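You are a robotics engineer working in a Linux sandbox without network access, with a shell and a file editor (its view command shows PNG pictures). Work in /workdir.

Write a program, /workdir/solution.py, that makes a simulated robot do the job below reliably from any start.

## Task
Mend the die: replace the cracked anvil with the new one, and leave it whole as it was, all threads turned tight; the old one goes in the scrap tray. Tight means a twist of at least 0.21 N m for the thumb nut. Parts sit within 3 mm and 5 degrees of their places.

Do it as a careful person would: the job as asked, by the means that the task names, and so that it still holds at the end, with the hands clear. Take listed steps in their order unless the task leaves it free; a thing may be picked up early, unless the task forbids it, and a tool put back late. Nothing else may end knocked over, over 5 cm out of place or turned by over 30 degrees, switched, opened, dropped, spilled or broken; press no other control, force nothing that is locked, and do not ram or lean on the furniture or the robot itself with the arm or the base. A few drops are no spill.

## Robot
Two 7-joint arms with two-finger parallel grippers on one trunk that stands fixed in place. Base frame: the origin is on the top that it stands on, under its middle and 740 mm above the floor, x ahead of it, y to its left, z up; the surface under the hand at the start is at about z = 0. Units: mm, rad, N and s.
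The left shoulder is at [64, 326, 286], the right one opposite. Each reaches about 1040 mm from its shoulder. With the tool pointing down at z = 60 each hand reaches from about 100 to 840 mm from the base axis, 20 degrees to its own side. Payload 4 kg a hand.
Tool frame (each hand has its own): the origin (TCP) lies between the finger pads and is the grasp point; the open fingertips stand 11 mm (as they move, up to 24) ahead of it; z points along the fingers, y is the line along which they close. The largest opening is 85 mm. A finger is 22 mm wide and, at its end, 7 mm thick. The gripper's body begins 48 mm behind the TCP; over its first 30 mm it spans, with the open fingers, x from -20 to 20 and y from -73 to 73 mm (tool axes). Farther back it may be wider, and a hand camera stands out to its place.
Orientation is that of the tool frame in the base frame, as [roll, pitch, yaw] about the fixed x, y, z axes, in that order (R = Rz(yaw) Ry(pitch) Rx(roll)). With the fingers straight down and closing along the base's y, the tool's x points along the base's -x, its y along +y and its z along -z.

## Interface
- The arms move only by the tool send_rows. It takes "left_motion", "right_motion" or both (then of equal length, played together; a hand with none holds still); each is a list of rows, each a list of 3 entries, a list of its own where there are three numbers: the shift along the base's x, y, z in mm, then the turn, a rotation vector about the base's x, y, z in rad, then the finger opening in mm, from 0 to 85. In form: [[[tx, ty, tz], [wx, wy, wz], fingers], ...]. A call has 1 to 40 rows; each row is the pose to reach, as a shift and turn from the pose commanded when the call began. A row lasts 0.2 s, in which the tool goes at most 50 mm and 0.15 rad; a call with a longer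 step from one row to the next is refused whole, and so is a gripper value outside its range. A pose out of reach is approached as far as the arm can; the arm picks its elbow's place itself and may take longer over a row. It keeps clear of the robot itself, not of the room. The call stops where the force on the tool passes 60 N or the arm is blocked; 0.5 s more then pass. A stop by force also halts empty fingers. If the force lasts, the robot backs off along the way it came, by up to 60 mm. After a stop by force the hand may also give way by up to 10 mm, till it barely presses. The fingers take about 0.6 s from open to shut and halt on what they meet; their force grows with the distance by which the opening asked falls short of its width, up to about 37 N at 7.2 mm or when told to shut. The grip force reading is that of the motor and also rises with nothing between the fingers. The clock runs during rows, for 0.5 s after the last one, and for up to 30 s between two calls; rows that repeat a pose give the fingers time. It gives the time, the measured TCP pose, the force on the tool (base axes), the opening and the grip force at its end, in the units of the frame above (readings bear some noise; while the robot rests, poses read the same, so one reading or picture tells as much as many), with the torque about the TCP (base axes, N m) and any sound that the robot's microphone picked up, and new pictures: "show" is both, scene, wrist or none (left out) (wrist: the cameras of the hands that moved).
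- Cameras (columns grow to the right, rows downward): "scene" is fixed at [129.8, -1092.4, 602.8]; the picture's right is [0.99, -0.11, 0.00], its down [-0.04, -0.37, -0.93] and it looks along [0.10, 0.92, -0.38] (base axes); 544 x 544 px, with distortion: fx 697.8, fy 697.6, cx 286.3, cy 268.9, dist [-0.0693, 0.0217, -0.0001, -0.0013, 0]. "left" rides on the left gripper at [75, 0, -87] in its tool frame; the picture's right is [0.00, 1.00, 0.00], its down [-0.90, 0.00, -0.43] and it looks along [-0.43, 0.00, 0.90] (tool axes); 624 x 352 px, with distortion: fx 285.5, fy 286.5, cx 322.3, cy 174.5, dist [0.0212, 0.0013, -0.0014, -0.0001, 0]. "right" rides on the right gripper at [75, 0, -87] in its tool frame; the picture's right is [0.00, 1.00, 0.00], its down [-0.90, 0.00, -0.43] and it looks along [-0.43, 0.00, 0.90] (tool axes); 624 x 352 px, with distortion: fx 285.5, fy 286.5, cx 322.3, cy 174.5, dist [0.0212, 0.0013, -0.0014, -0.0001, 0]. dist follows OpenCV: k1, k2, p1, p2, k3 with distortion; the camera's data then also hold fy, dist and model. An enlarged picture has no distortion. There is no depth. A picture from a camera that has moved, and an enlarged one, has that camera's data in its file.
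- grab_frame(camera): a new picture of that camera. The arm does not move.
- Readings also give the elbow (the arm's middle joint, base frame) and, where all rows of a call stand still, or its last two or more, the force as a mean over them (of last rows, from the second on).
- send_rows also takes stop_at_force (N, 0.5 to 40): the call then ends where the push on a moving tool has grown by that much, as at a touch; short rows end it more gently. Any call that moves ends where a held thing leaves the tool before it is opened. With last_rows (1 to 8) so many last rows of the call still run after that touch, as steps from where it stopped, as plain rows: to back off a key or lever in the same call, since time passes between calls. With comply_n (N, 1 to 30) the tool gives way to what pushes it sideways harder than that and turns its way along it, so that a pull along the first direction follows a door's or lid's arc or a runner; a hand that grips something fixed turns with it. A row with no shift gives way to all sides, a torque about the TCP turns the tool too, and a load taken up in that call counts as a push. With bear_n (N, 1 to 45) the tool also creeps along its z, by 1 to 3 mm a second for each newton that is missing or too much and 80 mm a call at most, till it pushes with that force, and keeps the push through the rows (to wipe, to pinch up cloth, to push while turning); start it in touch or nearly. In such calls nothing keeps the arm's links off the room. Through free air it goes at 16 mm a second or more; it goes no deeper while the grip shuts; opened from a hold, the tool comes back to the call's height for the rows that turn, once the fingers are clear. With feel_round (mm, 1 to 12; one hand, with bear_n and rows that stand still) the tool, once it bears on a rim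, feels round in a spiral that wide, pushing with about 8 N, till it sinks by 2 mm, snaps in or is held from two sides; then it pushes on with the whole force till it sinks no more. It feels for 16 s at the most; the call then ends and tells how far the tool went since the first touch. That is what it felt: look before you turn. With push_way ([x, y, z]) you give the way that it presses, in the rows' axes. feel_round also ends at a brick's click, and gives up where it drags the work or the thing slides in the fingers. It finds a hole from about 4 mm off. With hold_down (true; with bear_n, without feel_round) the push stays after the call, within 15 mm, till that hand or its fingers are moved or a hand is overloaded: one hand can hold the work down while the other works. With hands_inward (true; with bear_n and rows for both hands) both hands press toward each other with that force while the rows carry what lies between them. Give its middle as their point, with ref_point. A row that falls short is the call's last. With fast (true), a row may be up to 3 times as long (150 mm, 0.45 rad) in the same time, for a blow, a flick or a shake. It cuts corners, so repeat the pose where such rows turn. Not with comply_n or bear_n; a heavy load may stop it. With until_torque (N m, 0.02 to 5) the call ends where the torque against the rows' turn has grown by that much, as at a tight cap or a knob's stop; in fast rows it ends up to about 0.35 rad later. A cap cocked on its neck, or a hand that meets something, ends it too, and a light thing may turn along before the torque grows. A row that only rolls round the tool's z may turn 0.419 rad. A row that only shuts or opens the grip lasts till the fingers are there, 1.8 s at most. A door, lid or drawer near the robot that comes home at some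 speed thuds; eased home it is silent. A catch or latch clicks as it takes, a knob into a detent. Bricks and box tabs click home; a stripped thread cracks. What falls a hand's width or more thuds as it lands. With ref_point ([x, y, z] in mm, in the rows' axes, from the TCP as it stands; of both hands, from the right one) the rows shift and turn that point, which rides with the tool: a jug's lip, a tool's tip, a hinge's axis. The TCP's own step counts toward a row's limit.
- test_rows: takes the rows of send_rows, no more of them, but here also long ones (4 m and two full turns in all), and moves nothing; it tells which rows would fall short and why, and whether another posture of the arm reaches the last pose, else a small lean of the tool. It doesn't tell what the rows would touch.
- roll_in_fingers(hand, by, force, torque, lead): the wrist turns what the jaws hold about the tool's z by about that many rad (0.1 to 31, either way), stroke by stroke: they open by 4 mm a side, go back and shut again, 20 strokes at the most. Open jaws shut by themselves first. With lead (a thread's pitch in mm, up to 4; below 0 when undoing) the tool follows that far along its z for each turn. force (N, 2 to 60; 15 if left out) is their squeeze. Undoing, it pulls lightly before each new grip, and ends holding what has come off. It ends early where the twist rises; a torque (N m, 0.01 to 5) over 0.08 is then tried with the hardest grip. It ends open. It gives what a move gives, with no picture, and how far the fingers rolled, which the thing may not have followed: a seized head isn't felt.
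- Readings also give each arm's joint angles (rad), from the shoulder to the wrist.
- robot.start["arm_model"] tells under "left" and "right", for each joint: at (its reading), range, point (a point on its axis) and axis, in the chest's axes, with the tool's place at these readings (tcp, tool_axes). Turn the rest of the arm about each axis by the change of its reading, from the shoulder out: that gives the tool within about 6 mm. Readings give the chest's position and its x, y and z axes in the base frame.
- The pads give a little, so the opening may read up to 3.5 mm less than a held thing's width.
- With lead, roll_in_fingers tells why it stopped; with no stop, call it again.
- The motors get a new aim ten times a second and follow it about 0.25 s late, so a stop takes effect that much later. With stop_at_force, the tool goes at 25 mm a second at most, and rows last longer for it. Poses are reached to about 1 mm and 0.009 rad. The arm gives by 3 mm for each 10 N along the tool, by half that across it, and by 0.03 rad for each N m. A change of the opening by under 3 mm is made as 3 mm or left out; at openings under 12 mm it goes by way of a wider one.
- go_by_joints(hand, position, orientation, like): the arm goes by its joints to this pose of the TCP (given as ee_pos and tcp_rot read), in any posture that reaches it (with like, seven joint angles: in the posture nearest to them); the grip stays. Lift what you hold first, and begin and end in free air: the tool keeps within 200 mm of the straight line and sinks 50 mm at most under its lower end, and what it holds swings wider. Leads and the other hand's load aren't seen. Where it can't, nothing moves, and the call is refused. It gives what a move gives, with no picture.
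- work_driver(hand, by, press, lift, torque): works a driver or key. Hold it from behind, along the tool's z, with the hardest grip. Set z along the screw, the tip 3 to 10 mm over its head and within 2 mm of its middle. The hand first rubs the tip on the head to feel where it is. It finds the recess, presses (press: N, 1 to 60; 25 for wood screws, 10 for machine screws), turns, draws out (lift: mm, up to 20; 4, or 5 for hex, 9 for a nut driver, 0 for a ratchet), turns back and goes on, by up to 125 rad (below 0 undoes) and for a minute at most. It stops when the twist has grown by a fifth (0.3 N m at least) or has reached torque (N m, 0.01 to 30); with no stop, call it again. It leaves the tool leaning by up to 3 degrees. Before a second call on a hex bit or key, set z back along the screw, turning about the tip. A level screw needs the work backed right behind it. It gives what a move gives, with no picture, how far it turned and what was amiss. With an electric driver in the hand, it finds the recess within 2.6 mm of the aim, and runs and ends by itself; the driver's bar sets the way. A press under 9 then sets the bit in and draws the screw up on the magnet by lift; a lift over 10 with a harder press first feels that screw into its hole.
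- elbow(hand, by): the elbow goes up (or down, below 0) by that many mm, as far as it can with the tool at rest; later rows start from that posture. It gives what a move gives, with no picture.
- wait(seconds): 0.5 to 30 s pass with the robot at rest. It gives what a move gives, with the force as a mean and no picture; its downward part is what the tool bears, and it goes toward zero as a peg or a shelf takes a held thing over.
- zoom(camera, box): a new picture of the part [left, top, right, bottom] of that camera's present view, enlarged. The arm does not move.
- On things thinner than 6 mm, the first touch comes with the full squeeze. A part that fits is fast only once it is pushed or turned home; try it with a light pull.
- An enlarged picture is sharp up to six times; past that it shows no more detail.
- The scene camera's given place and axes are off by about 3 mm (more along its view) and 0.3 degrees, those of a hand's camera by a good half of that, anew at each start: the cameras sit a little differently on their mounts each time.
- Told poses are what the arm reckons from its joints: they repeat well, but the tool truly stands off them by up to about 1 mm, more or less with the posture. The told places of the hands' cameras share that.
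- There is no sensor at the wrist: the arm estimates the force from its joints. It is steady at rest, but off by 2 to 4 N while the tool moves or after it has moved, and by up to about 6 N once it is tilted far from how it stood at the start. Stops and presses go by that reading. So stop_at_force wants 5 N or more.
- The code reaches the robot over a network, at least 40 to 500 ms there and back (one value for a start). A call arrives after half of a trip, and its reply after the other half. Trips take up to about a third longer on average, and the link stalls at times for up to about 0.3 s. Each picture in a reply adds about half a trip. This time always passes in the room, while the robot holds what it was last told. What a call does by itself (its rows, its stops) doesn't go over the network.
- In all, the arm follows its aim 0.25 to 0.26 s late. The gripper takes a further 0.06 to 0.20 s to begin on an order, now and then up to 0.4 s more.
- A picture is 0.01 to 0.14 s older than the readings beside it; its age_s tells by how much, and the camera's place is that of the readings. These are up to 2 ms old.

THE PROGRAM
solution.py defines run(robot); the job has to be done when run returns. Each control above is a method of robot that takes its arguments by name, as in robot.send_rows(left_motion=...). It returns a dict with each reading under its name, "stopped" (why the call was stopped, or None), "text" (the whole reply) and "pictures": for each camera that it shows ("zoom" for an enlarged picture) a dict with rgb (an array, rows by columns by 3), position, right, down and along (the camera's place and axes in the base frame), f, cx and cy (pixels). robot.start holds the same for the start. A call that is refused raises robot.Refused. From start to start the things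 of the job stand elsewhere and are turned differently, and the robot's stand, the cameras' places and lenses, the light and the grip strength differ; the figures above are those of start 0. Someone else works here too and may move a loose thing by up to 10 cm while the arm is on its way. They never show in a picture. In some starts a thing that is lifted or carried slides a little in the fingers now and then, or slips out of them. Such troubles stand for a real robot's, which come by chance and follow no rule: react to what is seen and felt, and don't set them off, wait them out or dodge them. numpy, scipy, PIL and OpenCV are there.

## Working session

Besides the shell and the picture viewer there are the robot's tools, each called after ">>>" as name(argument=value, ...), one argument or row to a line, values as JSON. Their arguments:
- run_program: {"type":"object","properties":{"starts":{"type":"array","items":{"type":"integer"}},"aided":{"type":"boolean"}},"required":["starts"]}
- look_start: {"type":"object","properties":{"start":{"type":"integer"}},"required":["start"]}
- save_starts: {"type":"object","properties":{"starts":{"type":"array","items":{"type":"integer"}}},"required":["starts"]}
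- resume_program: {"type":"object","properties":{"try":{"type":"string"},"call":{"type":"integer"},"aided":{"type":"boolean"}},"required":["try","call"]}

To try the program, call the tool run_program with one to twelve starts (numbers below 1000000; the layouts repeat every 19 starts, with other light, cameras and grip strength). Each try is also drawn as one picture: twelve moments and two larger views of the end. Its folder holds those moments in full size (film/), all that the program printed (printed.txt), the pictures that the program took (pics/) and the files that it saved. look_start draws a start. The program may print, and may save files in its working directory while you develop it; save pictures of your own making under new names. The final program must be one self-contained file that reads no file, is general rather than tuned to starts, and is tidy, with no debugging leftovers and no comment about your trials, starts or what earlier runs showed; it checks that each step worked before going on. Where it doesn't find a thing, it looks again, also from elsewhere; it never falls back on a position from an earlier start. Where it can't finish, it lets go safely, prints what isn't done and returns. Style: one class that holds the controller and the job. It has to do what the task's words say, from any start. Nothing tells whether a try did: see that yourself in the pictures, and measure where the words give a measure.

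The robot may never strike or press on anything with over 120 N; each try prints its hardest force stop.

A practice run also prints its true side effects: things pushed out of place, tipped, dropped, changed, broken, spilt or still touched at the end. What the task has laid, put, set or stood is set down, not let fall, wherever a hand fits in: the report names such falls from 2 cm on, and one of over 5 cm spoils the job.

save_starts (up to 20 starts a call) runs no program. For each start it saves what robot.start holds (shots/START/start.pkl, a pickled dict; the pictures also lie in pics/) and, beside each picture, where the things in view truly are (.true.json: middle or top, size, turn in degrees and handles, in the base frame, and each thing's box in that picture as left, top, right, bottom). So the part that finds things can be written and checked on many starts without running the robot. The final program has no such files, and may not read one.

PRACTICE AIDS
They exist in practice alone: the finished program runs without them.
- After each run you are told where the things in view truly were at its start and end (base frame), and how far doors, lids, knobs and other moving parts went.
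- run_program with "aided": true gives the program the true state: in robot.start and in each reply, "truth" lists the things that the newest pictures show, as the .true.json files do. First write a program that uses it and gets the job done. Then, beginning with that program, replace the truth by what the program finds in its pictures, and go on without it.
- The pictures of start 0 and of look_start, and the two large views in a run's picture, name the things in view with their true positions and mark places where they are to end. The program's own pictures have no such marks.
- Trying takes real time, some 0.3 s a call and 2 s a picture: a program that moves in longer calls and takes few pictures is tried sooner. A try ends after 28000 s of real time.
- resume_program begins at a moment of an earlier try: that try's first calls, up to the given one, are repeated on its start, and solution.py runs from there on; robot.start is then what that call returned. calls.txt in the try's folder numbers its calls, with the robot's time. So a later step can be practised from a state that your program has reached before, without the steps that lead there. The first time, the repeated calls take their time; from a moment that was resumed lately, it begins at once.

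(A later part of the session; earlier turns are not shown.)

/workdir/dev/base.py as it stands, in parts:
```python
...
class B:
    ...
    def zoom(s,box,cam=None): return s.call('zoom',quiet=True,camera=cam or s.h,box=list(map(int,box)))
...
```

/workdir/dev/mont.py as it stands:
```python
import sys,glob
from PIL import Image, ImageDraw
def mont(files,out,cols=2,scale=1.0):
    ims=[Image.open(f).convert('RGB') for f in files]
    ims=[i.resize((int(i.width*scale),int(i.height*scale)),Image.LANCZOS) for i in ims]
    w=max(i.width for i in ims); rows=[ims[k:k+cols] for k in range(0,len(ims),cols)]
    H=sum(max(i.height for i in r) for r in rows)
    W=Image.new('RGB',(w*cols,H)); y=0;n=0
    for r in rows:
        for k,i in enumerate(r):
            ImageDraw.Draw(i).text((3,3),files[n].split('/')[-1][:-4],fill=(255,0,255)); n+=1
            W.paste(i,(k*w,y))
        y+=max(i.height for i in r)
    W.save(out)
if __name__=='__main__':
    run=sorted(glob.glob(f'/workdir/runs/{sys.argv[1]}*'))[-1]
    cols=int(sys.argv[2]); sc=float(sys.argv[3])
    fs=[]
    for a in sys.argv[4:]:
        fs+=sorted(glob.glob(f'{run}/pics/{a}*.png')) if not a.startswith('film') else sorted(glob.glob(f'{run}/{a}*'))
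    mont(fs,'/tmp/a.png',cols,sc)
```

```bash
cd /workdir; ls runs/004_start1/pics | grep png | tr '\n' ' '; cat runs/004_start1/calls.txt | tail -13| tr '\n' ';'; python3 - <<'E'
import sys,glob; sys.path.insert(0,'dev')
from mont import mont
f=sorted(glob.glob('runs/004_start1/pics/*zoom.png'))
mont(f[-2:],'/tmp/a.png',2,1)
import pickle,numpy as np,json
def ray(c,u,v):
    d=c['along']+c['right']*(u-c['cx'])/c['f']+c['down']*(v-c['cy'])/c['f']; return d
for s,(u,v) in {13:(238,290),16:(318,312),17:(340,410),2:(318,385),3:(330,385),5:(396,318)}.items():
    c=pickle.load(open(f'shots/{s}/start.pkl','rb'))['pictures']['scene']
    d=ray(c,u,v); p=c['position']+d*(14-c['position'][2])/d[2]
    print(s,p.round(),np.hypot(p[0]-60,p[1]+330).round(),np.hypot(p[0]-60,p[1]-330).round())
for s in range(19):
    T={}
    for c in ['scene','left','right']:
        for t in json.load(open(f'shots/{s}/pics/000_{c}.true.json'))['things']:
            if 'centre' in t: T[(t['name'],tuple(t['centre']))]=t
    L=[t for k,t in T.items() if k[0]=='die leaflet'][0]
    a=np.radians(L['yaw']); e=np.array([np.cos(a),np.sin(a)]); n=np.array([np.sin(a),-np.cos(a)])
    o=''
    for k,t in T.items():
        if k[0] in('thumb nut','anvil','scrap tray','stripper rest'):
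            d=np.array(t['centre'][:2])-L['centre'][:2]; p=t['centre']
            o+=f" {k[0][-4:]}({d@e:.0f},{d@n-96:.0f}|R{np.hypot(p[0]-60,p[1]+330):.0f} L{np.hypot(p[0]-60,p[1]-330):.0f})"
    print(s,o)
E
```

```text
029_zoom.png 032_zoom.png 035_zoom.png 036_zoom.png 038_zoom.png 039_zoom.png 20 56.4 s roll_in_fingers;21 57.5 s wait;22 58.3 s send_rows;23 127.3 s roll_in_fingers;24 127.4 s zoom;25 197.6 s roll_in_fingers;26 197.7 s zoom;27 234.4 s roll_in_fingers;28 234.5 s zoom;29 234.7 s zoom;30 235.5 s send_rows;31 235.6 s zoom;32 235.8 s zoom;13 [930. -57.  14.] 912.0 952.0
16 [ 932. -157.   14.] 889.0 999.0
17 [ 854. -133.   14.] 818.0 920.0
2 [  35. -145.   14.] 187.0 475.0
3 [ 108. -154.   14.] 183.0 486.0
5 [ 134. -158.   14.] 187.0 494.0
0  nvil(-99,340|R306 L360)  nut(-234,136|R521 L292)  nut(-136,212|R397 L341) tray(75,163|R297 L557) rest(-376,199|R615 L148)
1  nvil(-248,164|R490 L692)  nut(-166,176|R512 L625)  nut(-69,254|R612 L593) tray(61,285|R692 L529) rest(-329,118|R449 L747)
2  nvil(70,201|R264 L586)  nut(-160,130|R446 L395)  nut(-79,224|R322 L435) rest(-319,226|R518 L209)
3   nut(52,197|R474 L277)  nut(173,167|R374 L391) rest(-151,293|R656 L86)
4  nvil(-12,296|R350 L326)  nut(-232,149|R613 L176)  nut(-108,146|R510 L272) tray(121,301|R234 L459) rest(-344,149|R713 L141)
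5  nvil(3,127|R402 L406)  nut(-233,212|R525 L158)  nut(-110,215|R418 L280)
6  nvil(65,152|R468 L540)  nut(-142,217|R684 L636)  nut(-67,315|R663 L517) tray(198,390|R524 L269)
7  nvil(89,107|R574 L456)  nut(-115,165|R462 L609)  nut(7,151|R535 L530) rest(-209,216|R458 L707) tray(346,170|R830 L496)
8  nvil(-159,97|R421 L536)  nut(-47,325|R675 L618)  nut(76,315|R733 L551) tray(84,165|R624 L413) rest(-307,184|R458 L707)
9  nvil(170,289|R344 L346)  nut(-12,215|R531 L292)  nut(85,137|R454 L403) tray(313,166|R234 L534) rest(-98,342|R615 L148)
10  nvil(173,290|R342 L321)  nut(10,187|R511 L235)  nut(128,148|R405 L345) rest(-140,285|R656 L86) tray(339,248|R177 L491)
11  nvil(123,232|R528 L416)  nut(-17,285|R670 L493)  nut(26,169|R570 L529) tray(325,310|R466 L241) rest(-155,209|R749 L650)
12  nvil(51,375|R660 L693)  nut(-181,117|R328 L658)  nut(-82,192|R436 L627) rest(-298,204|R397 L804) tray(94,106|R484 L444)
13  nvil(203,219|R761 L853)  nut(45,435|R534 L821)  nut(52,311|R584 L756) rest(-151,280|R433 L571)
14  nvil(-106,340|R425 L663)  nut(-167,169|R317 L510)  nut(-82,79|R406 L401) tray(109,236|R599 L564) rest(-362,174|R124 L604)
15  nvil(267,29|R616 L396)  nut(25,189|R576 L657)  nut(142,150|R607 L560) tray(387,165|R793 L502) rest(-120,119|R458 L707)
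16  nvil(253,256|R683 L847)  nut(43,189|R561 L626)  nut(120,286|R554 L734) rest(-56,272|R433 L571)
17  nvil(-19,404|R657 L872)  nut(-144,166|R602 L622)  nut(-27,122|R726 L696) rest(-293,245|R433 L571)
18  nvil(1,328|R633 L681)  nut(-90,158|R441 L608)  nut(9,84|R440 L484) rest(-225,214|R449 L747) tray(184,241|R675 L523)
```

View /tmp/a.png

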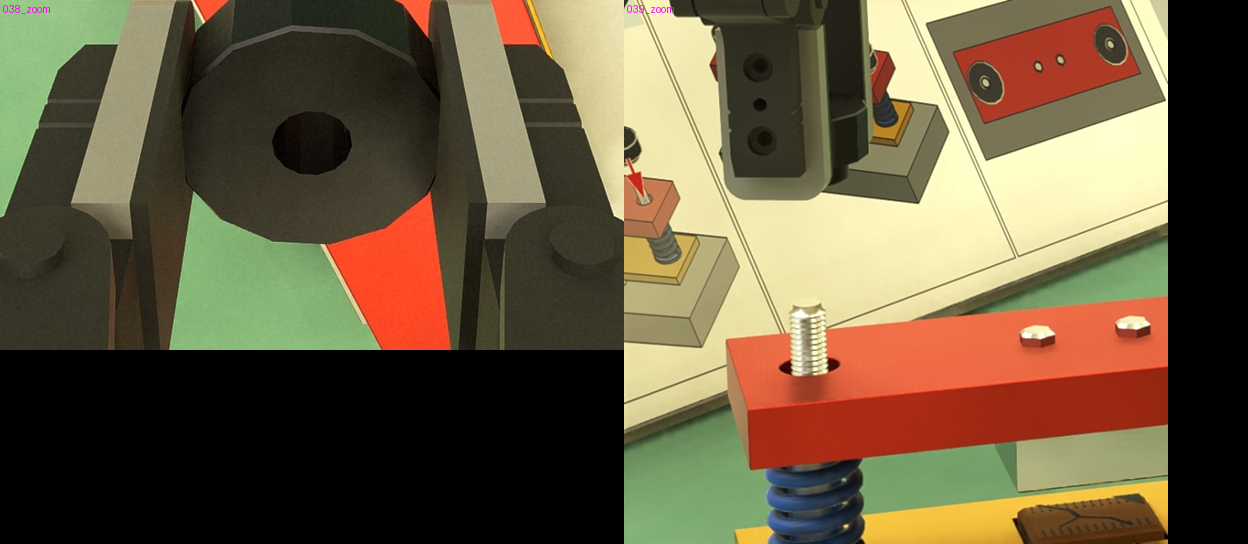

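```bash
cd /workdir; cat > dev/base.py <<'E'
import numpy as np, cv2, pickle, time
from scipy.spatial.transform import Rotation as Rot
def down(yaw):
    return Rot.from_euler('xyz',[np.pi,0,yaw]).as_matrix()
def wrap(a): return (a+np.pi)%(2*np.pi)-np.pi
class B:
    def __init__(s,robot,hand='right'):
        s.r=robot; s.last=robot.start; s.h=hand; s.truth=robot.start.get('truth')
        if s.h+'_ee_pos' not in s.last: s.last=robot.wait(seconds=0.5)
        s.sync(); s.g=min(85,s.gap())
    def sync(s): s.cp=s.pos(); s.cR=s.R()
    def pos(s): return np.array(s.last[s.h+'_ee_pos'])
    def R(s): return Rot.from_euler('xyz',s.last[s.h+'_tcp_rot']).as_matrix()
    def yaw(s): return s.last[s.h+'_tcp_rot'][2]
    def q7(s): return s.last[s.h+'_joint angles'][6]
    def gap(s): return s.last[s.h+'_finger_gap']
    def call(s,name,quiet=False,**k):
        r=getattr(s.r,name)(**k)
        if s.h+'_ee_pos' in r: s.last=r
        if r.get('truth'): s.truth=r['truth']
        if not quiet:
            h=s.h
            extra=[l for l in r['text'].split('\n') if not l.startswith(('left','right','chest','time_s'))]
            if h+'_ee_pos' in r: print(name[:4],r['time_s'],r[h+'_ee_pos'],r[h+'_tcp_rot'],'F',r[h+'_ft_force'],'T',r[h+'_ft_torque'][2],'g',r[h+'_finger_gap'],r[h+'_finger_force'],'q',r[h+'_joint angles'][2::2],*extra)
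            else: print(name,extra)
        if name not in('send_rows','grab_frame','zoom','wait','test_rows'): s.sync()
        return r
    def move(s,p=None,yaw=None,g=None,step=40,d=None,dyaw=None,hold=0,R=None,rstep=0.14,**k):
        if g is not None: s.g=g
        dp=np.zeros(3) if p is None else np.array(p)-s.cp
        if d is not None: dp=np.array(d,float)
        w=np.zeros(3)
        if yaw is not None:
            az=np.arctan2((s.cp+dp)[1]-(330 if s.h=='left' else -330),(s.cp+dp)[0]-60)
            az0=np.arctan2(s.cp[1]-(330 if s.h=='left' else -330),s.cp[0]-60)
            y0=np.arctan2(s.cR[1,0],s.cR[0,0])
            u0=s.q7()+wrap(y0-az0-s.q7())
            dyaw=wrap(yaw-az)-u0+wrap(az-az0)
            if abs(dyaw)<3: R=down(yaw); dyaw=None
        if R is not None: w=Rot.from_matrix(R@s.cR.T).as_rotvec()
        if dyaw is not None: w=-s.cR[:,2]*dyaw
        n=int(max(1,np.ceil(np.linalg.norm(dp)/step),np.ceil(np.linalg.norm(w)/rstep)))
        rows=[[list(dp*(i+1)/n),list(w*(i+1)/n),s.g] for i in range(n)]
        rows+=[rows[-1]]*hold
        r=s.call('send_rows',**{s.h+'_motion':rows},**k)
        if r['stopped'] or 'bear_n' in k or 'comply_n' in k: s.sync()
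        else: s.cp=s.cp+dp; s.cR=Rot.from_rotvec(w).as_matrix()@s.cR
        return r
    def grab(s,cam=None): return s.call('grab_frame',quiet=True,camera=cam or s.h)
    def zoom(s,box,cam=None): return s.call('zoom',quiet=True,camera=cam or s.h,box=list(map(int,box)))
    def things(s,name=None):
        return [x for x in s.truth if name is None or x['name']==name]
    def show(s,*names):
        print('    ',*[(t['name'][-6:],[int(v) for v in t.get('centre',t.get('top'))],int(t['yaw']),t.get('tilt')) for t in s.things() if not names or t['name'] in names])
E
cat > dev/e.py <<'E'
def run(robot):
    b=B(robot)
    t0=time.time()
    a=np.radians(67); y=a+np.pi/2
    N=np.array([515.8,-97.8,0])
    b.move(N+[0,0,200],y,g=44)
    b.move(dyaw=-2.6-b.q7(),rstep=.4)
    b.move(N+[0,0,113],step=25)
    for i in range(9):
        b.move(g=0,quiet=True)
        b.move(dyaw=5.2,rstep=.41,d=[0,0,5.2/6.283*1.25])
        b.show('thumb nut')
        if i>=6:
            b.move(d=[0,0,3],step=1.5); b.grab('scene'); b.show('thumb nut')
            f=b.last['right_ft_force'][2]
            if f>-5 and i>=7: break
            b.move(d=[0,0,-3],step=1.5)
        b.move(g=40,quiet=True)
        b.move(dyaw=-5.2,rstep=.41)
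    print('real',time.time()-t0)
    b.move(d=[0,0,20]); b.move(dyaw=0.0-b.q7(),rstep=.4); b.grab('scene'); b.show('thumb nut')
    b.zoom([240,200,400,290])
E
cat dev/base.py dev/e.py > solution.py
```

```text
(no output)
```

>>> run_program(
  starts=[1],
  aided=true,
)

```text
start 1: the program ran to its end; ended at 104 s after 42 calls; force stops 0; side effects: die nut0 is still touched; picture: runs/005_start1/film.png
truly, at the start (base frame, mm): die shoe middle [540.0, -41.0, 50.0], turned 67.0 degrees; anvil middle [527.0, -180.0, 14.0], turned -8.0 degrees; stripper plate middle [540.0, -41.0, 37.0], turned 67.0 degrees; die spring middle [516.0, -98.0, 56.0], turned 67.0 degrees; die spring middle [564.0, 17.0, 56.0], turned 67.0 degrees; punch plate middle [540.0, -41.0, 71.0], turned 67.0 degrees; thumb nut middle [516.0, -98.0, 94.0], turned 67.0 degrees; thumb nut middle [564.0, 17.0, 94.0], turned 67.0 degrees; cracked anvil middle [540.0, -41.0, 29.0], turned 67.0 degrees; scrap tray inside top [558.0, 151.0, 4.0], turned 91.0 degrees; scrap tray middle [558.0, 151.0, 14.0], turned 91.0 degrees; die leaflet middle [209.0, -13.0, 133.0], turned 106.0 degrees; stripper rest middle [505.0, -270.0, 6.0], turned 90.0 degrees
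truly, at the end (base frame, mm): die shoe middle [540.0, -41.0, 50.0], turned 67.0 degrees; anvil middle [527.0, -180.0, 14.0], turned -8.0 degrees; stripper plate middle [540.0, -41.0, 37.0], turned 67.0 degrees; die spring middle [516.0, -98.0, 56.0], turned 67.0 degrees; die spring middle [564.0, 16.0, 56.0], turned 67.0 degrees; punch plate middle [540.0, -41.0, 71.0], turned 67.0 degrees; thumb nut middle [515.0, -99.0, 125.0], turned 148.0 degrees; thumb nut middle [564.0, 16.0, 94.0], turned 67.0 degrees; cracked anvil middle [540.0, -41.0, 30.0], turned 67.0 degrees; scrap tray inside top [558.0, 151.0, 4.0], turned 91.0 degrees; stripper rest middle [505.0, -270.0, 6.0], turned 90.0 degrees; scrap tray middle [558.0, 151.0, 14.0], turned 91.0 degrees; die leaflet middle [209.0, -13.0, 133.0], turned 106.0 degrees
 g 28.4 45.1 q [-1.148, 0.939, 2.161]
     ('mb nut', [516, -98, 97], -132, 0) ('mb nut', [564, 16, 94], 67, 0)
send 43.3 [516.2, -97.9, 116.4] [-3.14, 0.002, -1.865] F [0.0, -0.2, 1.4] T 0.0 g 39.6 0.1 q [1.155, -0.888, -1.632]
send 49.2 [515.2, -97.2, 117.4] [3.14, -0.004, -2.94] F [-0.2, 2.6, -0.2] T -0.05 g 29.6 44.5 q [-1.117, 0.906, 2.182]
     ('mb nut', [516, -98, 98], 164, 0) ('mb nut', [564, 16, 94], 67, 0)
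send 55.2 [515.6, -97.6, 117.3] [3.141, -0.005, -1.862] F [0.1, 1.5, -0.8] T -0.15 g 40.4 0.0 q [1.239, -0.944, -1.59]
send 61.1 [514.7, -97.2, 118.3] [-3.141, 0.005, -2.937] F [-2.2, 3.9, -0.7] T -0.11 g 30.0 44.3 q [-1.23, 1.002, 2.117]
     ('mb nut', [516, -98, 99], 102, 0) ('mb nut', [564, 16, 94], 67, 0)
send 67.0 [515.6, -96.9, 118.2] [-3.135, 0.004, -1.862] F [0.9, 0.2, -1.0] T 0.04 g 40.0 0.0 q [1.237, -0.948, -1.588]
send 73.0 [515.2, -97.1, 119.1] [3.14, -0.002, -2.936] F [-2.6, 2.3, 0.5] T -0.06 g 28.8 44.5 q [-1.236, 1.0, 2.126]
     ('mb nut', [516, -98, 100], 46, 0) ('mb nut', [564, 16, 94], 67, 0)
send 78.7 [515.7, -97.4, 118.9] [-3.138, 0.002, -1.862] F [1.1, -0.6, 1.3] T 0.13 g 39.6 0.1 q [1.236, -0.942, -1.59]
send 84.5 [514.4, -97.3, 119.8] [3.14, 0.002, -2.936] F [-2.5, 2.1, -1.6] T 0.01 g 28.4 44.9 q [-1.239, 1.002, 2.121]
     ('mb nut', [516, -98, 101], -24, 0) ('mb nut', [564, 16, 94], 67, 0)
send 85.5 [514.4, -97.4, 119.8] [3.14, 0.002, -2.936] F [-1.1, 3.6, -7.3] T 0.01 g 28.4 44.8 q [-1.239, 1.002, 2.121]
     ('mb nut', [516, -98, 101], -24, 0) ('mb nut', [564, 16, 94], 67, 0)
send 86.7 [514.4, -97.4, 119.8] [3.138, 0.002, -2.936] F [-2.5, 2.4, -1.6] T 0.02 g 28.4 44.8 q [-1.239, 1.002, 2.122]
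send 93.4 [515.6, -97.1, 120.0] [-3.14, 0.002, -1.857] F [0.1, -0.5, 0.4] T -0.01 g 39.6 0.1 q [1.204, -0.916, -1.602]
send 99.4 [515.3, -97.6, 121.4] [3.136, -0.002, -2.937] F [1.4, 1.0, 0.1] T 0.04 g 29.6 43.8 q [-1.133, 0.909, 2.182]
     ('mb nut', [516, -98, 102], -86, 0) ('mb nut', [564, 16, 94], 67, 0)
send 100.4 [515.6, -97.9, 123.7] [3.138, 0.0, -2.943] F [2.2, 1.4, -1.6] T -0.06 g 29.6 44.9 q [-1.131, 0.904, 2.18]
     ('mb nut', [516, -99, 105], -86, 0) ('mb nut', [564, 16, 94], 67, 0)
real 122.78812146186829
send 101.3 [515.5, -97.9, 143.9] [3.14, 0.0, -2.944] F [1.8, -1.8, -1.0] T -0.11 g 29.6 45.0 q [-1.148, 0.876, 2.199]
send 103.7 [515.3, -97.5, 143.9] [-3.14, 0.002, 1.143] F [2.7, 0.8, -0.7] T -0.01 g 29.6 44.6 q [0.583, -0.408, 1.009]
     ('mb nut', [515, -99, 125], 148, 0) ('mb nut', [564, 16, 94], 67, 0)
```

```bash
cd /workdir; cat runs/005*/printed.txt | cut -c1-220
```

```text
send 1.8 [515.5, -97.6, 199.5] [-3.139, 0.002, 2.737] F [2.0, -2.2, 0.0] T -0.15 g 44.4 0.1 q [-0.532, 0.333, 2.0]
send 6.4 [515.7, -97.1, 200.5] [-3.136, -0.003, -1.861] F [-1.3, -1.5, -1.0] T -0.04 g 44.4 0.1 q [1.354, -0.864, -1.648]
send 8.0 [515.7, -98.5, 112.7] [3.138, 0.0, -1.861] F [2.2, 1.2, 0.0] T 0.03 g 44.4 0.1 q [1.262, -0.976, -1.566]
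send 14.2 [514.6, -97.3, 114.1] [3.14, 0.002, -2.934] F [-1.9, 2.3, 0.6] T 0.04 g 28.8 44.8 q [-1.141, 0.937, 2.162]
     ('mb nut', [516, -98, 95], 11, 0) ('mb nut', [564, 17, 94], 67, 0)
send 20.3 [515.8, -97.1, 114.8] [-3.138, 0.002, -1.859] F [2.7, -1.7, -0.5] T -0.01 g 39.6 0.1 q [1.157, -0.894, -1.621]
send 26.2 [514.8, -97.0, 115.2] [3.14, 0.0, -2.937] F [-0.8, 2.3, 0.1] T -0.05 g 28.4 44.5 q [-1.117, 0.911, 2.176]
     ('mb nut', [516, -98, 96], -60, 0) ('mb nut', [564, 17, 94], 67, 0)
send 32.0 [515.3, -97.7, 115.1] [-3.14, 0.0, -1.857] F [1.8, -1.0, 1.4] T 0.02 g 39.6 0.0 q [1.267, -0.976, -1.564]
send 37.7 [515.1, -97.0, 116.4] [-3.142, 0.003, -2.936] F [-2.6, 0.9, 1.4] T -0.13 g 28.4 45.1 q [-1.148, 0.939, 2.161]
     ('mb nut', [516, -98, 97], -132, 0) ('mb nut', [564, 16, 94], 67, 0)
send 43.3 [516.2, -97.9, 116.4] [-3.14, 0.002, -1.865] F [0.0, -0.2, 1.4] T 0.0 g 39.6 0.1 q [1.155, -0.888, -1.632]
send 49.2 [515.2, -97.2, 117.4] [3.14, -0.004, -2.94] F [-0.2, 2.6, -0.2] T -0.05 g 29.6 44.5 q [-1.117, 0.906, 2.182]
     ('mb nut', [516, -98, 98], 164, 0) ('mb nut', [564, 16, 94], 67, 0)
send 55.2 [515.6, -97.6, 117.3] [3.141, -0.005, -1.862] F [0.1, 1.5, -0.8] T -0.15 g 40.4 0.0 q [1.239, -0.944, -1.59]
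send 61.1 [514.7, -97.2, 118.3] [-3.141, 0.005, -2.937] F [-2.2, 3.9, -0.7] T -0.11 g 30.0 44.3 q [-1.23, 1.002, 2.117]
     ('mb nut', [516, -98, 99], 102, 0) ('mb nut', [564, 16, 94], 67, 0)
send 67.0 [515.6, -96.9, 118.2] [-3.135, 0.004, -1.862] F [0.9, 0.2, -1.0] T 0.04 g 40.0 0.0 q [1.237, -0.948, -1.588]
send 73.0 [515.2, -97.1, 119.1] [3.14, -0.002, -2.936] F [-2.6, 2.3, 0.5] T -0.06 g 28.8 44.5 q [-1.236, 1.0, 2.126]
     ('mb nut', [516, -98, 100], 46, 0) ('mb nut', [564, 16, 94], 67, 0)
send 78.7 [515.7, -97.4, 118.9] [-3.138, 0.002, -1.862] F [1.1, -0.6, 1.3] T 0.13 g 39.6 0.1 q [1.236, -0.942, -1.59]
send 84.5 [514.4, -97.3, 119.8] [3.14, 0.002, -2.936] F [-2.5, 2.1, -1.6] T 0.01 g 28.4 44.9 q [-1.239, 1.002, 2.121]
     ('mb nut', [516, -98, 101], -24, 0) ('mb nut', [564, 16, 94], 67, 0)
send 85.5 [514.4, -97.4, 119.8] [3.14, 0.002, -2.936] F [-1.1, 3.6, -7.3] T 0.01 g 28.4 44.8 q [-1.239, 1.002, 2.121]
     ('mb nut', [516, -98, 101], -24, 0) ('mb nut', [564, 16, 94], 67, 0)
send 86.7 [514.4, -97.4, 119.8] [3.138, 0.002, -2.936] F [-2.5, 2.4, -1.6] T 0.02 g 28.4 44.8 q [-1.239, 1.002, 2.122]
send 93.4 [515.6, -97.1, 120.0] [-3.14, 0.002, -1.857] F [0.1, -0.5, 0.4] T -0.01 g 39.6 0.1 q [1.204, -0.916, -1.602]
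send 99.4 [515.3, -97.6, 121.4] [3.136, -0.002, -2.937] F [1.4, 1.0, 0.1] T 0.04 g 29.6 43.8 q [-1.133, 0.909, 2.182]
     ('mb nut', [516, -98, 102], -86, 0) ('mb nut', [564, 16, 94], 67, 0)
send 100.4 [515.6, -97.9, 123.7] [3.138, 0.0, -2.943] F [2.2, 1.4, -1.6] T -0.06 g 29.6 44.9 q [-1.131, 0.904, 2.18]
     ('mb nut', [516, -99, 105], -86, 0) ('mb nut', [564, 16, 94], 67, 0)
real 122.78812146186829
send 101.3 [515.5, -97.9, 143.9] [3.14, 0.0, -2.944] F [1.8, -1.8, -1.0] T -0.11 g 29.6 45.0 q [-1.148, 0.876, 2.199]
send 103.7 [515.3, -97.5, 143.9] [-3.14, 0.002, 1.143] F [2.7, 0.8, -0.7] T -0.01 g 29.6 44.6 q [0.583, -0.408, 1.009]
     ('mb nut', [515, -99, 125], 148, 0) ('mb nut', [564, 16, 94], 67, 0)
```

```bash
cd /workdir; cat > dev/e.py <<'E'
def run(robot):
    b=B(robot)
    b.g=0
    N=np.array([516.2,-96.6,0])
    for off in ([1.5,0],[3,0],[0,2],[0,-3],[-4,0],[0,0]):
        print('off',off)
        b.move(N+[*off,132],quiet=True)
        b.move(N+[*off,116],step=2,stop_at_force=8)
        b.grab('scene'); b.show('thumb nut')
        if off!=[0,0]: b.move(d=[0,0,12],step=4,stop_at_force=15)
    b.move(d=[0,0,5],step=4,stop_at_force=15)
    b.move(dyaw=2.6-1.3,rstep=.41)
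    b.move(d=[0,0,-8],step=2,stop_at_force=8)
    for i in range(9):
        b.move(g=0,quiet=True)
        r=b.move(dyaw=-5.2,rstep=.41,d=[0,0,-5.2/6.283*1.25],until_torque=0.25)
        b.grab('scene'); b.show('thumb nut')
        if r['stopped']: break
        b.move(g=40,quiet=True)
        b.move(dyaw=5.2,rstep=.41,quiet=True)
    for k in range(5):
        b.move(dyaw=-0.03,hold=3); b.grab('scene'); b.show('thumb nut')
    b.move(g=40)
    b.call('roll_in_fingers',hand='right',by=3,force=30,lead=1.25,torque=0.35); b.grab('scene'); b.show('thumb nut')
    b.call('roll_in_fingers',hand='right',by=3,force=30,lead=1.25,torque=0.6); b.grab('scene'); b.show('thumb nut')
    b.call('roll_in_fingers',hand='right',by=3,force=30,lead=1.25,torque=1.5); b.grab('scene'); b.show('thumb nut','die shoe')
E
cat dev/base.py dev/e.py > solution.py
```

```text
(no output)
```

>>> resume_program(
  try="005_start1",
  call=40,
  aided=true,
)

```text
start 1: the program ran to its end; ended at 215 s after 46 calls; force stops 0; side effects: none; picture: runs/006_start1/film.png
truly, at the start (base frame, mm): die shoe middle [540.0, -41.0, 50.0], turned 67.0 degrees; anvil middle [527.0, -180.0, 14.0], turned -8.0 degrees; stripper plate middle [540.0, -41.0, 37.0], turned 67.0 degrees; die spring middle [516.0, -98.0, 56.0], turned 67.0 degrees; die spring middle [564.0, 17.0, 56.0], turned 67.0 degrees; punch plate middle [540.0, -41.0, 71.0], turned 67.0 degrees; thumb nut middle [516.0, -98.0, 94.0], turned 67.0 degrees; thumb nut middle [564.0, 17.0, 94.0], turned 67.0 degrees; cracked anvil middle [540.0, -41.0, 29.0], turned 67.0 degrees; scrap tray inside top [558.0, 151.0, 4.0], turned 91.0 degrees; scrap tray middle [558.0, 151.0, 14.0], turned 91.0 degrees; die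 leaflet middle [209.0, -13.0, 133.0], turned 106.0 degrees; stripper rest middle [505.0, -270.0, 6.0], turned 90.0 degrees
truly, at the end (base frame, mm): die shoe middle [540.0, -41.0, 50.0], turned 67.0 degrees; anvil middle [527.0, -180.0, 14.0], turned -8.0 degrees; stripper plate middle [540.0, -41.0, 37.0], turned 67.0 degrees; die spring middle [516.0, -98.0, 56.0], turned 67.0 degrees; die spring middle [564.0, 16.0, 56.0], turned 67.0 degrees; punch plate middle [540.0, -41.0, 71.0], turned 67.0 degrees; thumb nut middle [516.0, -98.0, 99.0], turned 136.0 degrees; thumb nut middle [564.0, 16.0, 94.0], turned 67.0 degrees; cracked anvil middle [540.0, -41.0, 30.0], turned 67.0 degrees; scrap tray inside top [558.0, 151.0, 4.0], turned 91.0 degrees; stripper rest middle [505.0, -270.0, 6.0], turned 90.0 degrees; scrap tray middle [558.0, 151.0, 14.0], turned 91.0 degrees; die leaflet middle [209.0, -13.0, 133.0], turned 106.0 degrees
29.6 [516.1, -97.3, 121.0] [-3.14, -0.005, 2.438] F [0.1, -0.4, 1.5] T -0.13 g 29.6 45.0 q [-0.471, 0.363, 1.677]
send 130.9 [516.0, -97.3, 121.0] [-3.14, -0.005, 2.438] F [1.2, 0.1, 1.1] T -0.11 g 29.6 45.3 q [-0.469, 0.363, 1.677] stopped in row 4 (right hand): the force on the tool changed by as much as was asked; the commanded pose now lies on the row's line, as far along as the tool got
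send 137.1 [515.7, -96.7, 120.0] [3.138, 0.005, -1.246] F [2.2, -0.1, -0.7] T -0.03 g 29.6 44.5 q [0.531, -0.408, -1.381] stopped in row 10 (right hand): the torque grew by the amount asked; the commanded pose is now the measured one
     ('mb nut', [516, -98, 101], -62, 0) ('mb nut', [564, 16, 94], 67, 0)
send 138.7 [515.7, -96.7, 120.0] [3.138, 0.005, -1.272] F [0.4, -0.7, -1.3] T -0.01 g 29.6 44.8 q [0.536, -0.414, -1.401]
     ('mb nut', [516, -98, 101], -63, 0) ('mb nut', [564, 16, 94], 67, 0)
send 140.2 [515.8, -96.7, 120.0] [3.138, 0.005, -1.304] F [1.8, 0.6, 0.3] T 0.09 g 29.6 44.5 q [0.545, -0.419, -1.428]
     ('mb nut', [516, -98, 101], -65, 0) ('mb nut', [564, 16, 94], 67, 0)
send 141.8 [515.8, -96.7, 120.0] [3.138, 0.005, -1.332] F [1.4, -1.0, 0.4] T 0.09 g 29.6 44.6 q [0.552, -0.424, -1.452]
     ('mb nut', [516, -98, 101], -67, 0) ('mb nut', [564, 16, 94], 67, 0)
send 143.3 [515.8, -96.7, 119.9] [3.138, 0.006, -1.363] F [0.1, -0.1, 0.8] T 0.08 g 29.6 44.6 q [0.559, -0.431, -1.478]
     ('mb nut', [516, -98, 101], -69, 0) ('mb nut', [564, 16, 94], 67, 0)
send 144.9 [515.8, -96.7, 119.9] [3.138, 0.005, -1.394] F [-0.1, -0.3, 1.5] T 0.08 g 29.6 44.6 q [0.567, -0.436, -1.504]
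     ('mb nut', [516, -98, 101], -70, 0) ('mb nut', [564, 16, 94], 67, 0)
send 146.1 [515.8, -96.7, 119.9] [3.138, 0.005, -1.394] F [-0.1, -0.1, 1.4] T 0.06 g 40.4 0.0 q [0.567, -0.436, -1.504]
roll 164.5 [516.0, -97.1, 119.7] [3.138, 0.002, -2.302] F [1.1, -0.3, 0.3] T 0.1 g 44.8 0.0 q [0.716, -0.548, -2.321] fingers rolled: 3.002 strokes: 3
     ('mb nut', [516, -98, 100], 119, 0) ('mb nut', [564, 16, 94], 67, 0)
roll 189.3 [515.9, -97.2, 118.5] [3.135, 0.009, -2.17] F [0.9, 0.6, 0.4] T 0.06 g 43.6 0.1 q [0.651, -0.51, -2.218] fingers rolled: 3.002 strokes: 3
     ('mb nut', [516, -98, 99], -52, 0) ('mb nut', [564, 16, 94], 67, 0)
roll 214.4 [515.6, -97.4, 117.4] [-3.14, 0.014, -2.031] F [1.3, 1.2, 2.1] T 0.03 g 43.6 0.1 q [0.595, -0.468, -2.114] fingers rolled: 3.002 strokes: 3
     ('e shoe', [540, -41, 50], 67, 0) ('mb nut', [516, -98, 99], 136, 0) ('mb nut', [564, 16, 94], 67, 0)
```

```bash
cd /workdir; cat runs/006*/printed.txt | cut -c1-260 | head -42
```

```text
off [1.5, 0]
send 106.2 [518.1, -97.4, 127.4] [-3.139, 0.003, 1.145] F [0.2, 0.5, 1.2] T 0.02 g 29.6 44.9 q [0.562, -0.417, 1.018] stopped in row 6 (right hand): the force on the tool changed by as much as was asked; the commanded pose now lies on the row's line, as far al
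     ('mb nut', [518, -98, 109], 148, 0) ('mb nut', [564, 16, 94], 67, 0)
send 107.6 [517.7, -97.2, 139.7] [-3.139, 0.002, 1.145] F [2.0, -0.8, -0.4] T -0.15 g 29.6 44.8 q [0.567, -0.403, 1.007]
off [3, 0]
send 110.1 [519.3, -96.6, 127.1] [-3.139, 0.003, 1.145] F [0.6, -0.1, -0.8] T -0.06 g 29.6 44.5 q [0.553, -0.41, 1.011] stopped in row 5 (right hand): the force on the tool changed by as much as was asked; the commanded pose now lies on the row's line, as far 
     ('mb nut', [519, -97, 109], 148, 0) ('mb nut', [564, 16, 94], 67, 0)
send 111.5 [519.1, -96.6, 139.5] [-3.139, 0.002, 1.145] F [1.6, 0.9, -0.6] T -0.15 g 29.6 44.7 q [0.559, -0.398, 1.002]
off [0, 2]
send 114.1 [515.6, -93.9, 127.3] [-3.139, 0.002, 1.145] F [2.5, -0.5, -0.1] T 0.04 g 29.6 44.6 q [0.545, -0.403, 1.0] stopped in row 6 (right hand): the force on the tool changed by as much as was asked; the commanded pose now lies on the row's line, as far al
     ('mb nut', [516, -95, 109], 148, 1) ('mb nut', [564, 16, 94], 67, 0)
send 115.4 [515.9, -94.7, 139.8] [-3.139, 0.002, 1.145] F [-0.9, -1.3, -0.9] T -0.21 g 29.6 44.5 q [0.55, -0.391, 0.991]
off [0, -3]
send 118.2 [517.2, -100.5, 127.2] [-3.139, 0.002, 1.145] F [1.0, -1.8, -1.2] T 0.06 g 29.6 44.6 q [0.536, -0.396, 1.007] stopped in row 7 (right hand): the force on the tool changed by as much as was asked; the commanded pose now lies on the row's line, as far
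     ('mb nut', [517, -101, 109], 148, 0) ('mb nut', [564, 16, 94], 67, 0)
send 119.6 [516.6, -100.0, 139.4] [-3.139, 0.002, 1.145] F [0.6, 0.8, 0.3] T -0.12 g 29.6 44.8 q [0.539, -0.384, 0.997]
off [-4, 0]
send 122.4 [511.9, -96.5, 127.4] [-3.139, 0.003, 1.145] F [-0.5, -0.9, 0.5] T 0.08 g 29.6 44.2 q [0.527, -0.389, 0.991] stopped in row 6 (right hand): the force on the tool changed by as much as was asked; the commanded pose now lies on the row's line, as far 
     ('mb nut', [512, -98, 109], 148, 0) ('mb nut', [564, 16, 94], 67, 0)
send 123.8 [512.1, -96.0, 139.2] [-3.139, 0.002, 1.145] F [-1.1, -0.5, -1.7] T -0.11 g 29.6 44.7 q [0.532, -0.377, 0.983]
off [0, 0]
send 126.8 [516.0, -96.8, 120.4] [-3.139, 0.002, 1.145] F [-1.3, -1.2, 6.4] T 0.03 g 29.6 44.6 q [0.513, -0.389, 0.993]
     ('mb nut', [516, -98, 101], 147, 0) ('mb nut', [564, 16, 94], 67, 0)
send 128.1 [516.0, -96.8, 120.5] [-3.139, 0.002, 1.145] F [1.7, 0.1, -3.5] T 0.05 g 29.6 44.6 q [0.513, -0.387, 0.993]
send 129.6 [516.1, -97.3, 121.0] [-3.14, -0.005, 2.438] F [0.1, -0.4, 1.5] T -0.13 g 29.6 45.0 q [-0.471, 0.363, 1.677]
send 130.9 [516.0, -97.3, 121.0] [-3.14, -0.005, 2.438] F [1.2, 0.1, 1.1] T -0.11 g 29.6 45.3 q [-0.469, 0.363, 1.677] stopped in row 4 (right hand): the force on the tool changed by as much as was asked; the commanded pose now lies on the row's line, as far a
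send 137.1 [515.7, -96.7, 120.0] [3.138, 0.005, -1.246] F [2.2, -0.1, -0.7] T -0.03 g 29.6 44.5 q [0.531, -0.408, -1.381] stopped in row 10 (right hand): the torque grew by the amount asked; the commanded pose is now the measured one
     ('mb nut', [516, -98, 101], -62, 0) ('mb nut', [564, 16, 94], 67, 0)
send 138.7 [515.7, -96.7, 120.0] [3.138, 0.005, -1.272] F [0.4, -0.7, -1.3] T -0.01 g 29.6 44.8 q [0.536, -0.414, -1.401]
     ('mb nut', [516, -98, 101], -63, 0) ('mb nut', [564, 16, 94], 67, 0)
send 140.2 [515.8, -96.7, 120.0] [3.138, 0.005, -1.304] F [1.8, 0.6, 0.3] T 0.09 g 29.6 44.5 q [0.545, -0.419, -1.428]
     ('mb nut', [516, -98, 101], -65, 0) ('mb nut', [564, 16, 94], 67, 0)
send 141.8 [515.8, -96.7, 120.0] [3.138, 0.005, -1.332] F [1.4, -1.0, 0.4] T 0.09 g 29.6 44.6 q [0.552, -0.424, -1.452]
     ('mb nut', [516, -98, 101], -67, 0) ('mb nut', [564, 16, 94], 67, 0)
send 143.3 [515.8, -96.7, 119.9] [3.138, 0.006, -1.363] F [0.1, -0.1, 0.8] T 0.08 g 29.6 44.6 q [0.559, -0.431, -1.478]
     ('mb nut', [516, -98, 101], -69, 0) ('mb nut', [564, 16, 94], 67, 0)
send 144.9 [515.8, -96.7, 119.9] [3.138, 0.005, -1.394] F [-0.1, -0.3, 1.5] T 0.08 g 29.6 44.6 q [0.567, -0.436, -1.504]
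     ('mb nut', [516, -98, 101], -70, 0) ('mb nut', [564, 16, 94], 67, 0)
send 146.1 [515.8, -96.7, 119.9] [3.138, 0.005, -1.394] F [-0.1, -0.1, 1.4] T 0.06 g 40.4 0.0 q [0.567, -0.436, -1.504]
roll 164.5 [516.0, -97.1, 119.7] [3.138, 0.002, -2.302] F [1.1, -0.3, 0.3] T 0.1 g 44.8 0.0 q [0.716, -0.548, -2.321] fingers rolled: 3.002 strokes: 3
     ('mb nut', [516, -98, 100], 119, 0) ('mb nut', [564, 16, 94], 67, 0)
roll 189.3 [515.9, -97.2, 118.5] [3.135, 0.009, -2.17] F [0.9, 0.6, 0.4] T 0.06 g 43.6 0.1 q [0.651, -0.51, -2.218] fingers rolled: 3.002 strokes: 3
```

```bash
cd /workdir; sed -i "s/extra=\[l for l in/extra=[l[:110] for l in/" dev/base.py; cat > dev/e.py <<'E'
def run(robot):
    b=B(robot)
    b.g=0
    N=np.array([516.2,-96.6,0])
    b.move(N+[0,0,132],quiet=True)
    b.move(N+[0,0,117],step=2,stop_at_force=8)
    b.move(g=40,quiet=True)
    b.move(dyaw=2.6-1.3,rstep=.41,d=[0,0,2],quiet=True)
    for i in range(7):
        b.move(g=0,quiet=True)
        r=b.move(dyaw=-5.2,rstep=.41,d=[0,0,-5.2/6.283*1.25])
        b.show('thumb nut')
        b.move(g=40,quiet=True)
        b.move(dyaw=5.2 if i<6 else 3.5,rstep=.41,quiet=True)
    for tq in (0.3,0.3,0.5,0.8,1.5):
        print('torque',tq)
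        for k in range(3):
            r=b.call('roll_in_fingers',hand='right',by=3,force=30,lead=1.25,torque=tq); b.grab('scene'); b.show('thumb nut','die shoe')
            if r['stopped']: print(r['text'].split('chest axes')[1]);break
E
cat dev/base.py dev/e.py > solution.py
```

```text
(no output)
```

>>> resume_program(
  try="005_start1",
  call=40,
  aided=true,
)

```text
start 1: the program ran to its end; ended at 366 s after 50 calls; force stops 0; side effects: none; picture: runs/007_start1/film.png
truly, at the start (base frame, mm): die shoe middle [540.0, -41.0, 50.0], turned 67.0 degrees; anvil middle [527.0, -180.0, 14.0], turned -8.0 degrees; stripper plate middle [540.0, -41.0, 37.0], turned 67.0 degrees; die spring middle [516.0, -98.0, 56.0], turned 67.0 degrees; die spring middle [564.0, 17.0, 56.0], turned 67.0 degrees; punch plate middle [540.0, -41.0, 71.0], turned 67.0 degrees; thumb nut middle [516.0, -98.0, 94.0], turned 67.0 degrees; thumb nut middle [564.0, 17.0, 94.0], turned 67.0 degrees; cracked anvil middle [540.0, -41.0, 29.0], turned 67.0 degrees; scrap tray inside top [558.0, 151.0, 4.0], turned 91.0 degrees; scrap tray middle [558.0, 151.0, 14.0], turned 91.0 degrees; die leaflet middle [209.0, -13.0, 133.0], turned 106.0 degrees; stripper rest middle [505.0, -270.0, 6.0], turned 90.0 degrees
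truly, at the end (base frame, mm): die shoe middle [540.0, -41.0, 50.0], turned 67.0 degrees; anvil middle [527.0, -180.0, 14.0], turned -8.0 degrees; stripper plate middle [540.0, -41.0, 37.0], turned 67.0 degrees; die spring middle [516.0, -97.0, 56.0], turned 67.0 degrees; die spring middle [565.0, 16.0, 56.0], turned 67.0 degrees; punch plate middle [540.0, -41.0, 71.0], turned 67.0 degrees; thumb nut middle [516.0, -98.0, 94.0], turned 147.0 degrees; thumb nut middle [564.0, 16.0, 94.0], turned 67.0 degrees; cracked anvil middle [540.0, -41.0, 29.0], turned 67.0 degrees; scrap tray inside top [558.0, 151.0, 4.0], turned 91.0 degrees; stripper rest middle [505.0, -270.0, 6.0], turned 90.0 degrees; scrap tray middle [558.0, 151.0, 14.0], turned 91.0 degrees; die leaflet middle [209.0, -13.0, 133.0], turned 106.0 degrees
10.4] [-3.142, 0.003, -0.726] F [-0.1, -1.5, 0.1] T -0.02 g 44.4 0.0 q [-0.89, 0.731, -1.768] fingers rolled: 0.017 strokes: 2 stopped: the twist at the wrist rose to the torque asked for
     ('e shoe', [540, -41, 50], 67, 0) ('mb nut', [516, -98, 94], 147, 0) ('mb nut', [564, 16, 94], 67, 0)
: [[1.0, 0.0, 0.0], [0.0, 1.0, 0.0], [0.0, 0.0, 1.0]]
fingers rolled: 0.017
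strokes: 2
stopped: the twist at the wrist rose to the torque asked for
torque 0.5
roll 234.6 [516.1, -97.4, 110.0] [-3.14, 0.004, -1.248] F [0.2, -0.6, -2.2] T -0.02 g 43.6 0.0 q [-0.719, 0.588, -2.185] fingers rolled: 0.384 strokes: 2 stopped: the twist at the wrist rose to the torque asked for
     ('e shoe', [540, -41, 50], 67, 0) ('mb nut', [516, -98, 94], 147, 0) ('mb nut', [564, 16, 94], 67, 0)
: [[1.0, 0.0, 0.0], [0.0, 1.0, 0.0], [0.0, 0.0, 1.0]]
fingers rolled: 0.384
strokes: 2
stopped: the twist at the wrist rose to the torque asked for
torque 0.8
roll 255.5 [515.5, -97.8, 109.2] [3.14, 0.002, -2.162] F [2.0, -0.2, -0.7] T 0.0 g 42.4 0.1 q [0.463, -0.368, -2.327] fingers rolled: 3.002 strokes: 3
     ('e shoe', [540, -41, 50], 67, 0) ('mb nut', [516, -98, 94], 147, 0) ('mb nut', [564, 16, 94], 67, 0)
roll 283.7 [515.8, -96.6, 109.8] [3.142, 0.017, -0.984] F [3.0, 1.0, -0.1] T -0.05 g 44.4 0.0 q [0.175, -0.159, -1.318] fingers rolled: 3.002 strokes: 3
     ('e shoe', [540, -41, 50], 67, 0) ('mb nut', [516, -98, 94], 147, 0) ('mb nut', [564, 16, 94], 67, 0)
roll 302.3 [516.2, -97.1, 109.6] [3.13, 0.019, -1.883] F [3.7, 0.6, 1.4] T -0.14 g 44.4 0.0 q [0.426, -0.365, -2.044] fingers rolled: 3.002 strokes: 3
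     ('e shoe', [540, -41, 50], 67, 0) ('mb nut', [516, -98, 94], 147, 0) ('mb nut', [564, 16, 94], 67, 0)
torque 1.5
roll 320.1 [515.7, -97.6, 109.5] [3.128, -0.002, -2.794] F [0.3, -0.2, -1.7] T 0.13 g 42.4 0.1 q [0.679, -0.548, -2.81] fingers rolled: 3.002 strokes: 2
     ('e shoe', [540, -41, 50], 67, 0) ('mb nut', [516, -98, 94], 147, 0) ('mb nut', [564, 16, 94], 67, 0)
roll 347.2 [515.8, -97.6, 109.5] [-3.135, 0.011, -1.606] F [2.1, 0.8, 1.2] T -0.17 g 44.4 0.0 q [0.391, -0.319, -1.81] fingers rolled: 3.002 strokes: 3
     ('e shoe', [540, -41, 50], 67, 0) ('mb nut', [516, -98, 94], 147, 0) ('mb nut', [564, 16, 94], 67, 0)
roll 365.7 [516.0, -97.4, 109.2] [3.138, 0.012, -2.501] F [-0.3, 0.5, -1.1] T 0.16 g 44.4 0.1 q [0.634, -0.51, -2.552] fingers rolled: 3.002 strokes: 2
     ('e shoe', [540, -41, 50], 67, 0) ('mb nut', [516, -98, 94], 147, 0) ('mb nut', [564, 16, 94], 67, 0)
```

```bash
cd /workdir; cat runs/007*/printed.txt | cut -c1-260 | head -22
```

```text
send 106.8 [516.2, -96.9, 120.4] [-3.138, 0.002, 1.145] F [-2.7, 0.1, 6.2] T 0.12 g 29.6 44.9 q [0.557, -0.424, 1.023]
send 116.1 [516.5, -97.2, 116.9] [3.137, -0.007, -2.756] F [-0.8, -1.8, 0.7] T 0.07 g 28.8 44.5 q [1.452, -1.112, -2.386]
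     ('mb nut', [516, -98, 100], -156, 0) ('mb nut', [564, 16, 94], 67, 0)
send 128.8 [516.8, -97.0, 116.1] [3.136, -0.002, -2.754] F [3.4, 2.9, -0.8] T 0.01 g 28.4 44.8 q [1.267, -0.976, -2.464]
     ('mb nut', [516, -98, 99], -87, 0) ('mb nut', [564, 16, 94], 67, 0)
send 141.1 [515.4, -97.7, 115.3] [3.136, -0.005, -2.761] F [-1.0, -4.1, -0.1] T -0.02 g 28.4 45.1 q [1.271, -0.979, -2.466]
     ('mb nut', [516, -98, 98], -16, 0) ('mb nut', [564, 16, 94], 67, 0)
send 153.6 [516.5, -97.3, 114.3] [3.136, -0.007, -2.761] F [-1.2, 2.0, 0.9] T 0.08 g 29.6 44.6 q [1.265, -0.977, -2.47]
     ('mb nut', [516, -98, 97], 49, 0) ('mb nut', [564, 16, 94], 67, 0)
send 165.2 [516.9, -97.1, 113.2] [3.138, -0.002, -2.764] F [-4.1, -4.8, -0.7] T -0.04 g 30.0 44.6 q [1.344, -1.04, -2.435]
     ('mb nut', [516, -98, 96], 111, 0) ('mb nut', [564, 16, 94], 67, 0)
send 177.2 [516.7, -97.1, 112.1] [3.137, -0.003, -2.759] F [1.2, -1.7, -0.3] T 0.15 g 28.8 44.8 q [1.26, -0.981, -2.466]
     ('mb nut', [516, -98, 95], 167, 0) ('mb nut', [564, 16, 94], 67, 0)
send 189.0 [516.8, -97.0, 111.0] [3.138, -0.002, -2.761] F [-1.1, -2.1, -0.9] T -0.01 g 28.4 44.6 q [1.257, -0.979, -2.47]
     ('mb nut', [516, -98, 94], -123, 0) ('mb nut', [564, 16, 94], 67, 0)
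torque 0.3
roll 209.2 [515.9, -97.4, 110.6] [-3.142, 0.004, -0.702] F [1.7, -0.2, 1.0] T -0.11 g 44.4 0.1 q [-0.916, 0.752, -1.759] fingers rolled: 1.222 strokes: 3 stopped: the twist at the wrist rose to the torque asked for
     ('e shoe', [540, -41, 50], 67, 0) ('mb nut', [516, -98, 94], 151, 0) ('mb nut', [564, 16, 94], 67, 0)
: [[1.0, 0.0, 0.0], [0.0, 1.0, 0.0], [0.0, 0.0, 1.0]]
fingers rolled: 1.222
strokes: 3
stopped: the twist at the wrist rose to the torque asked for
```

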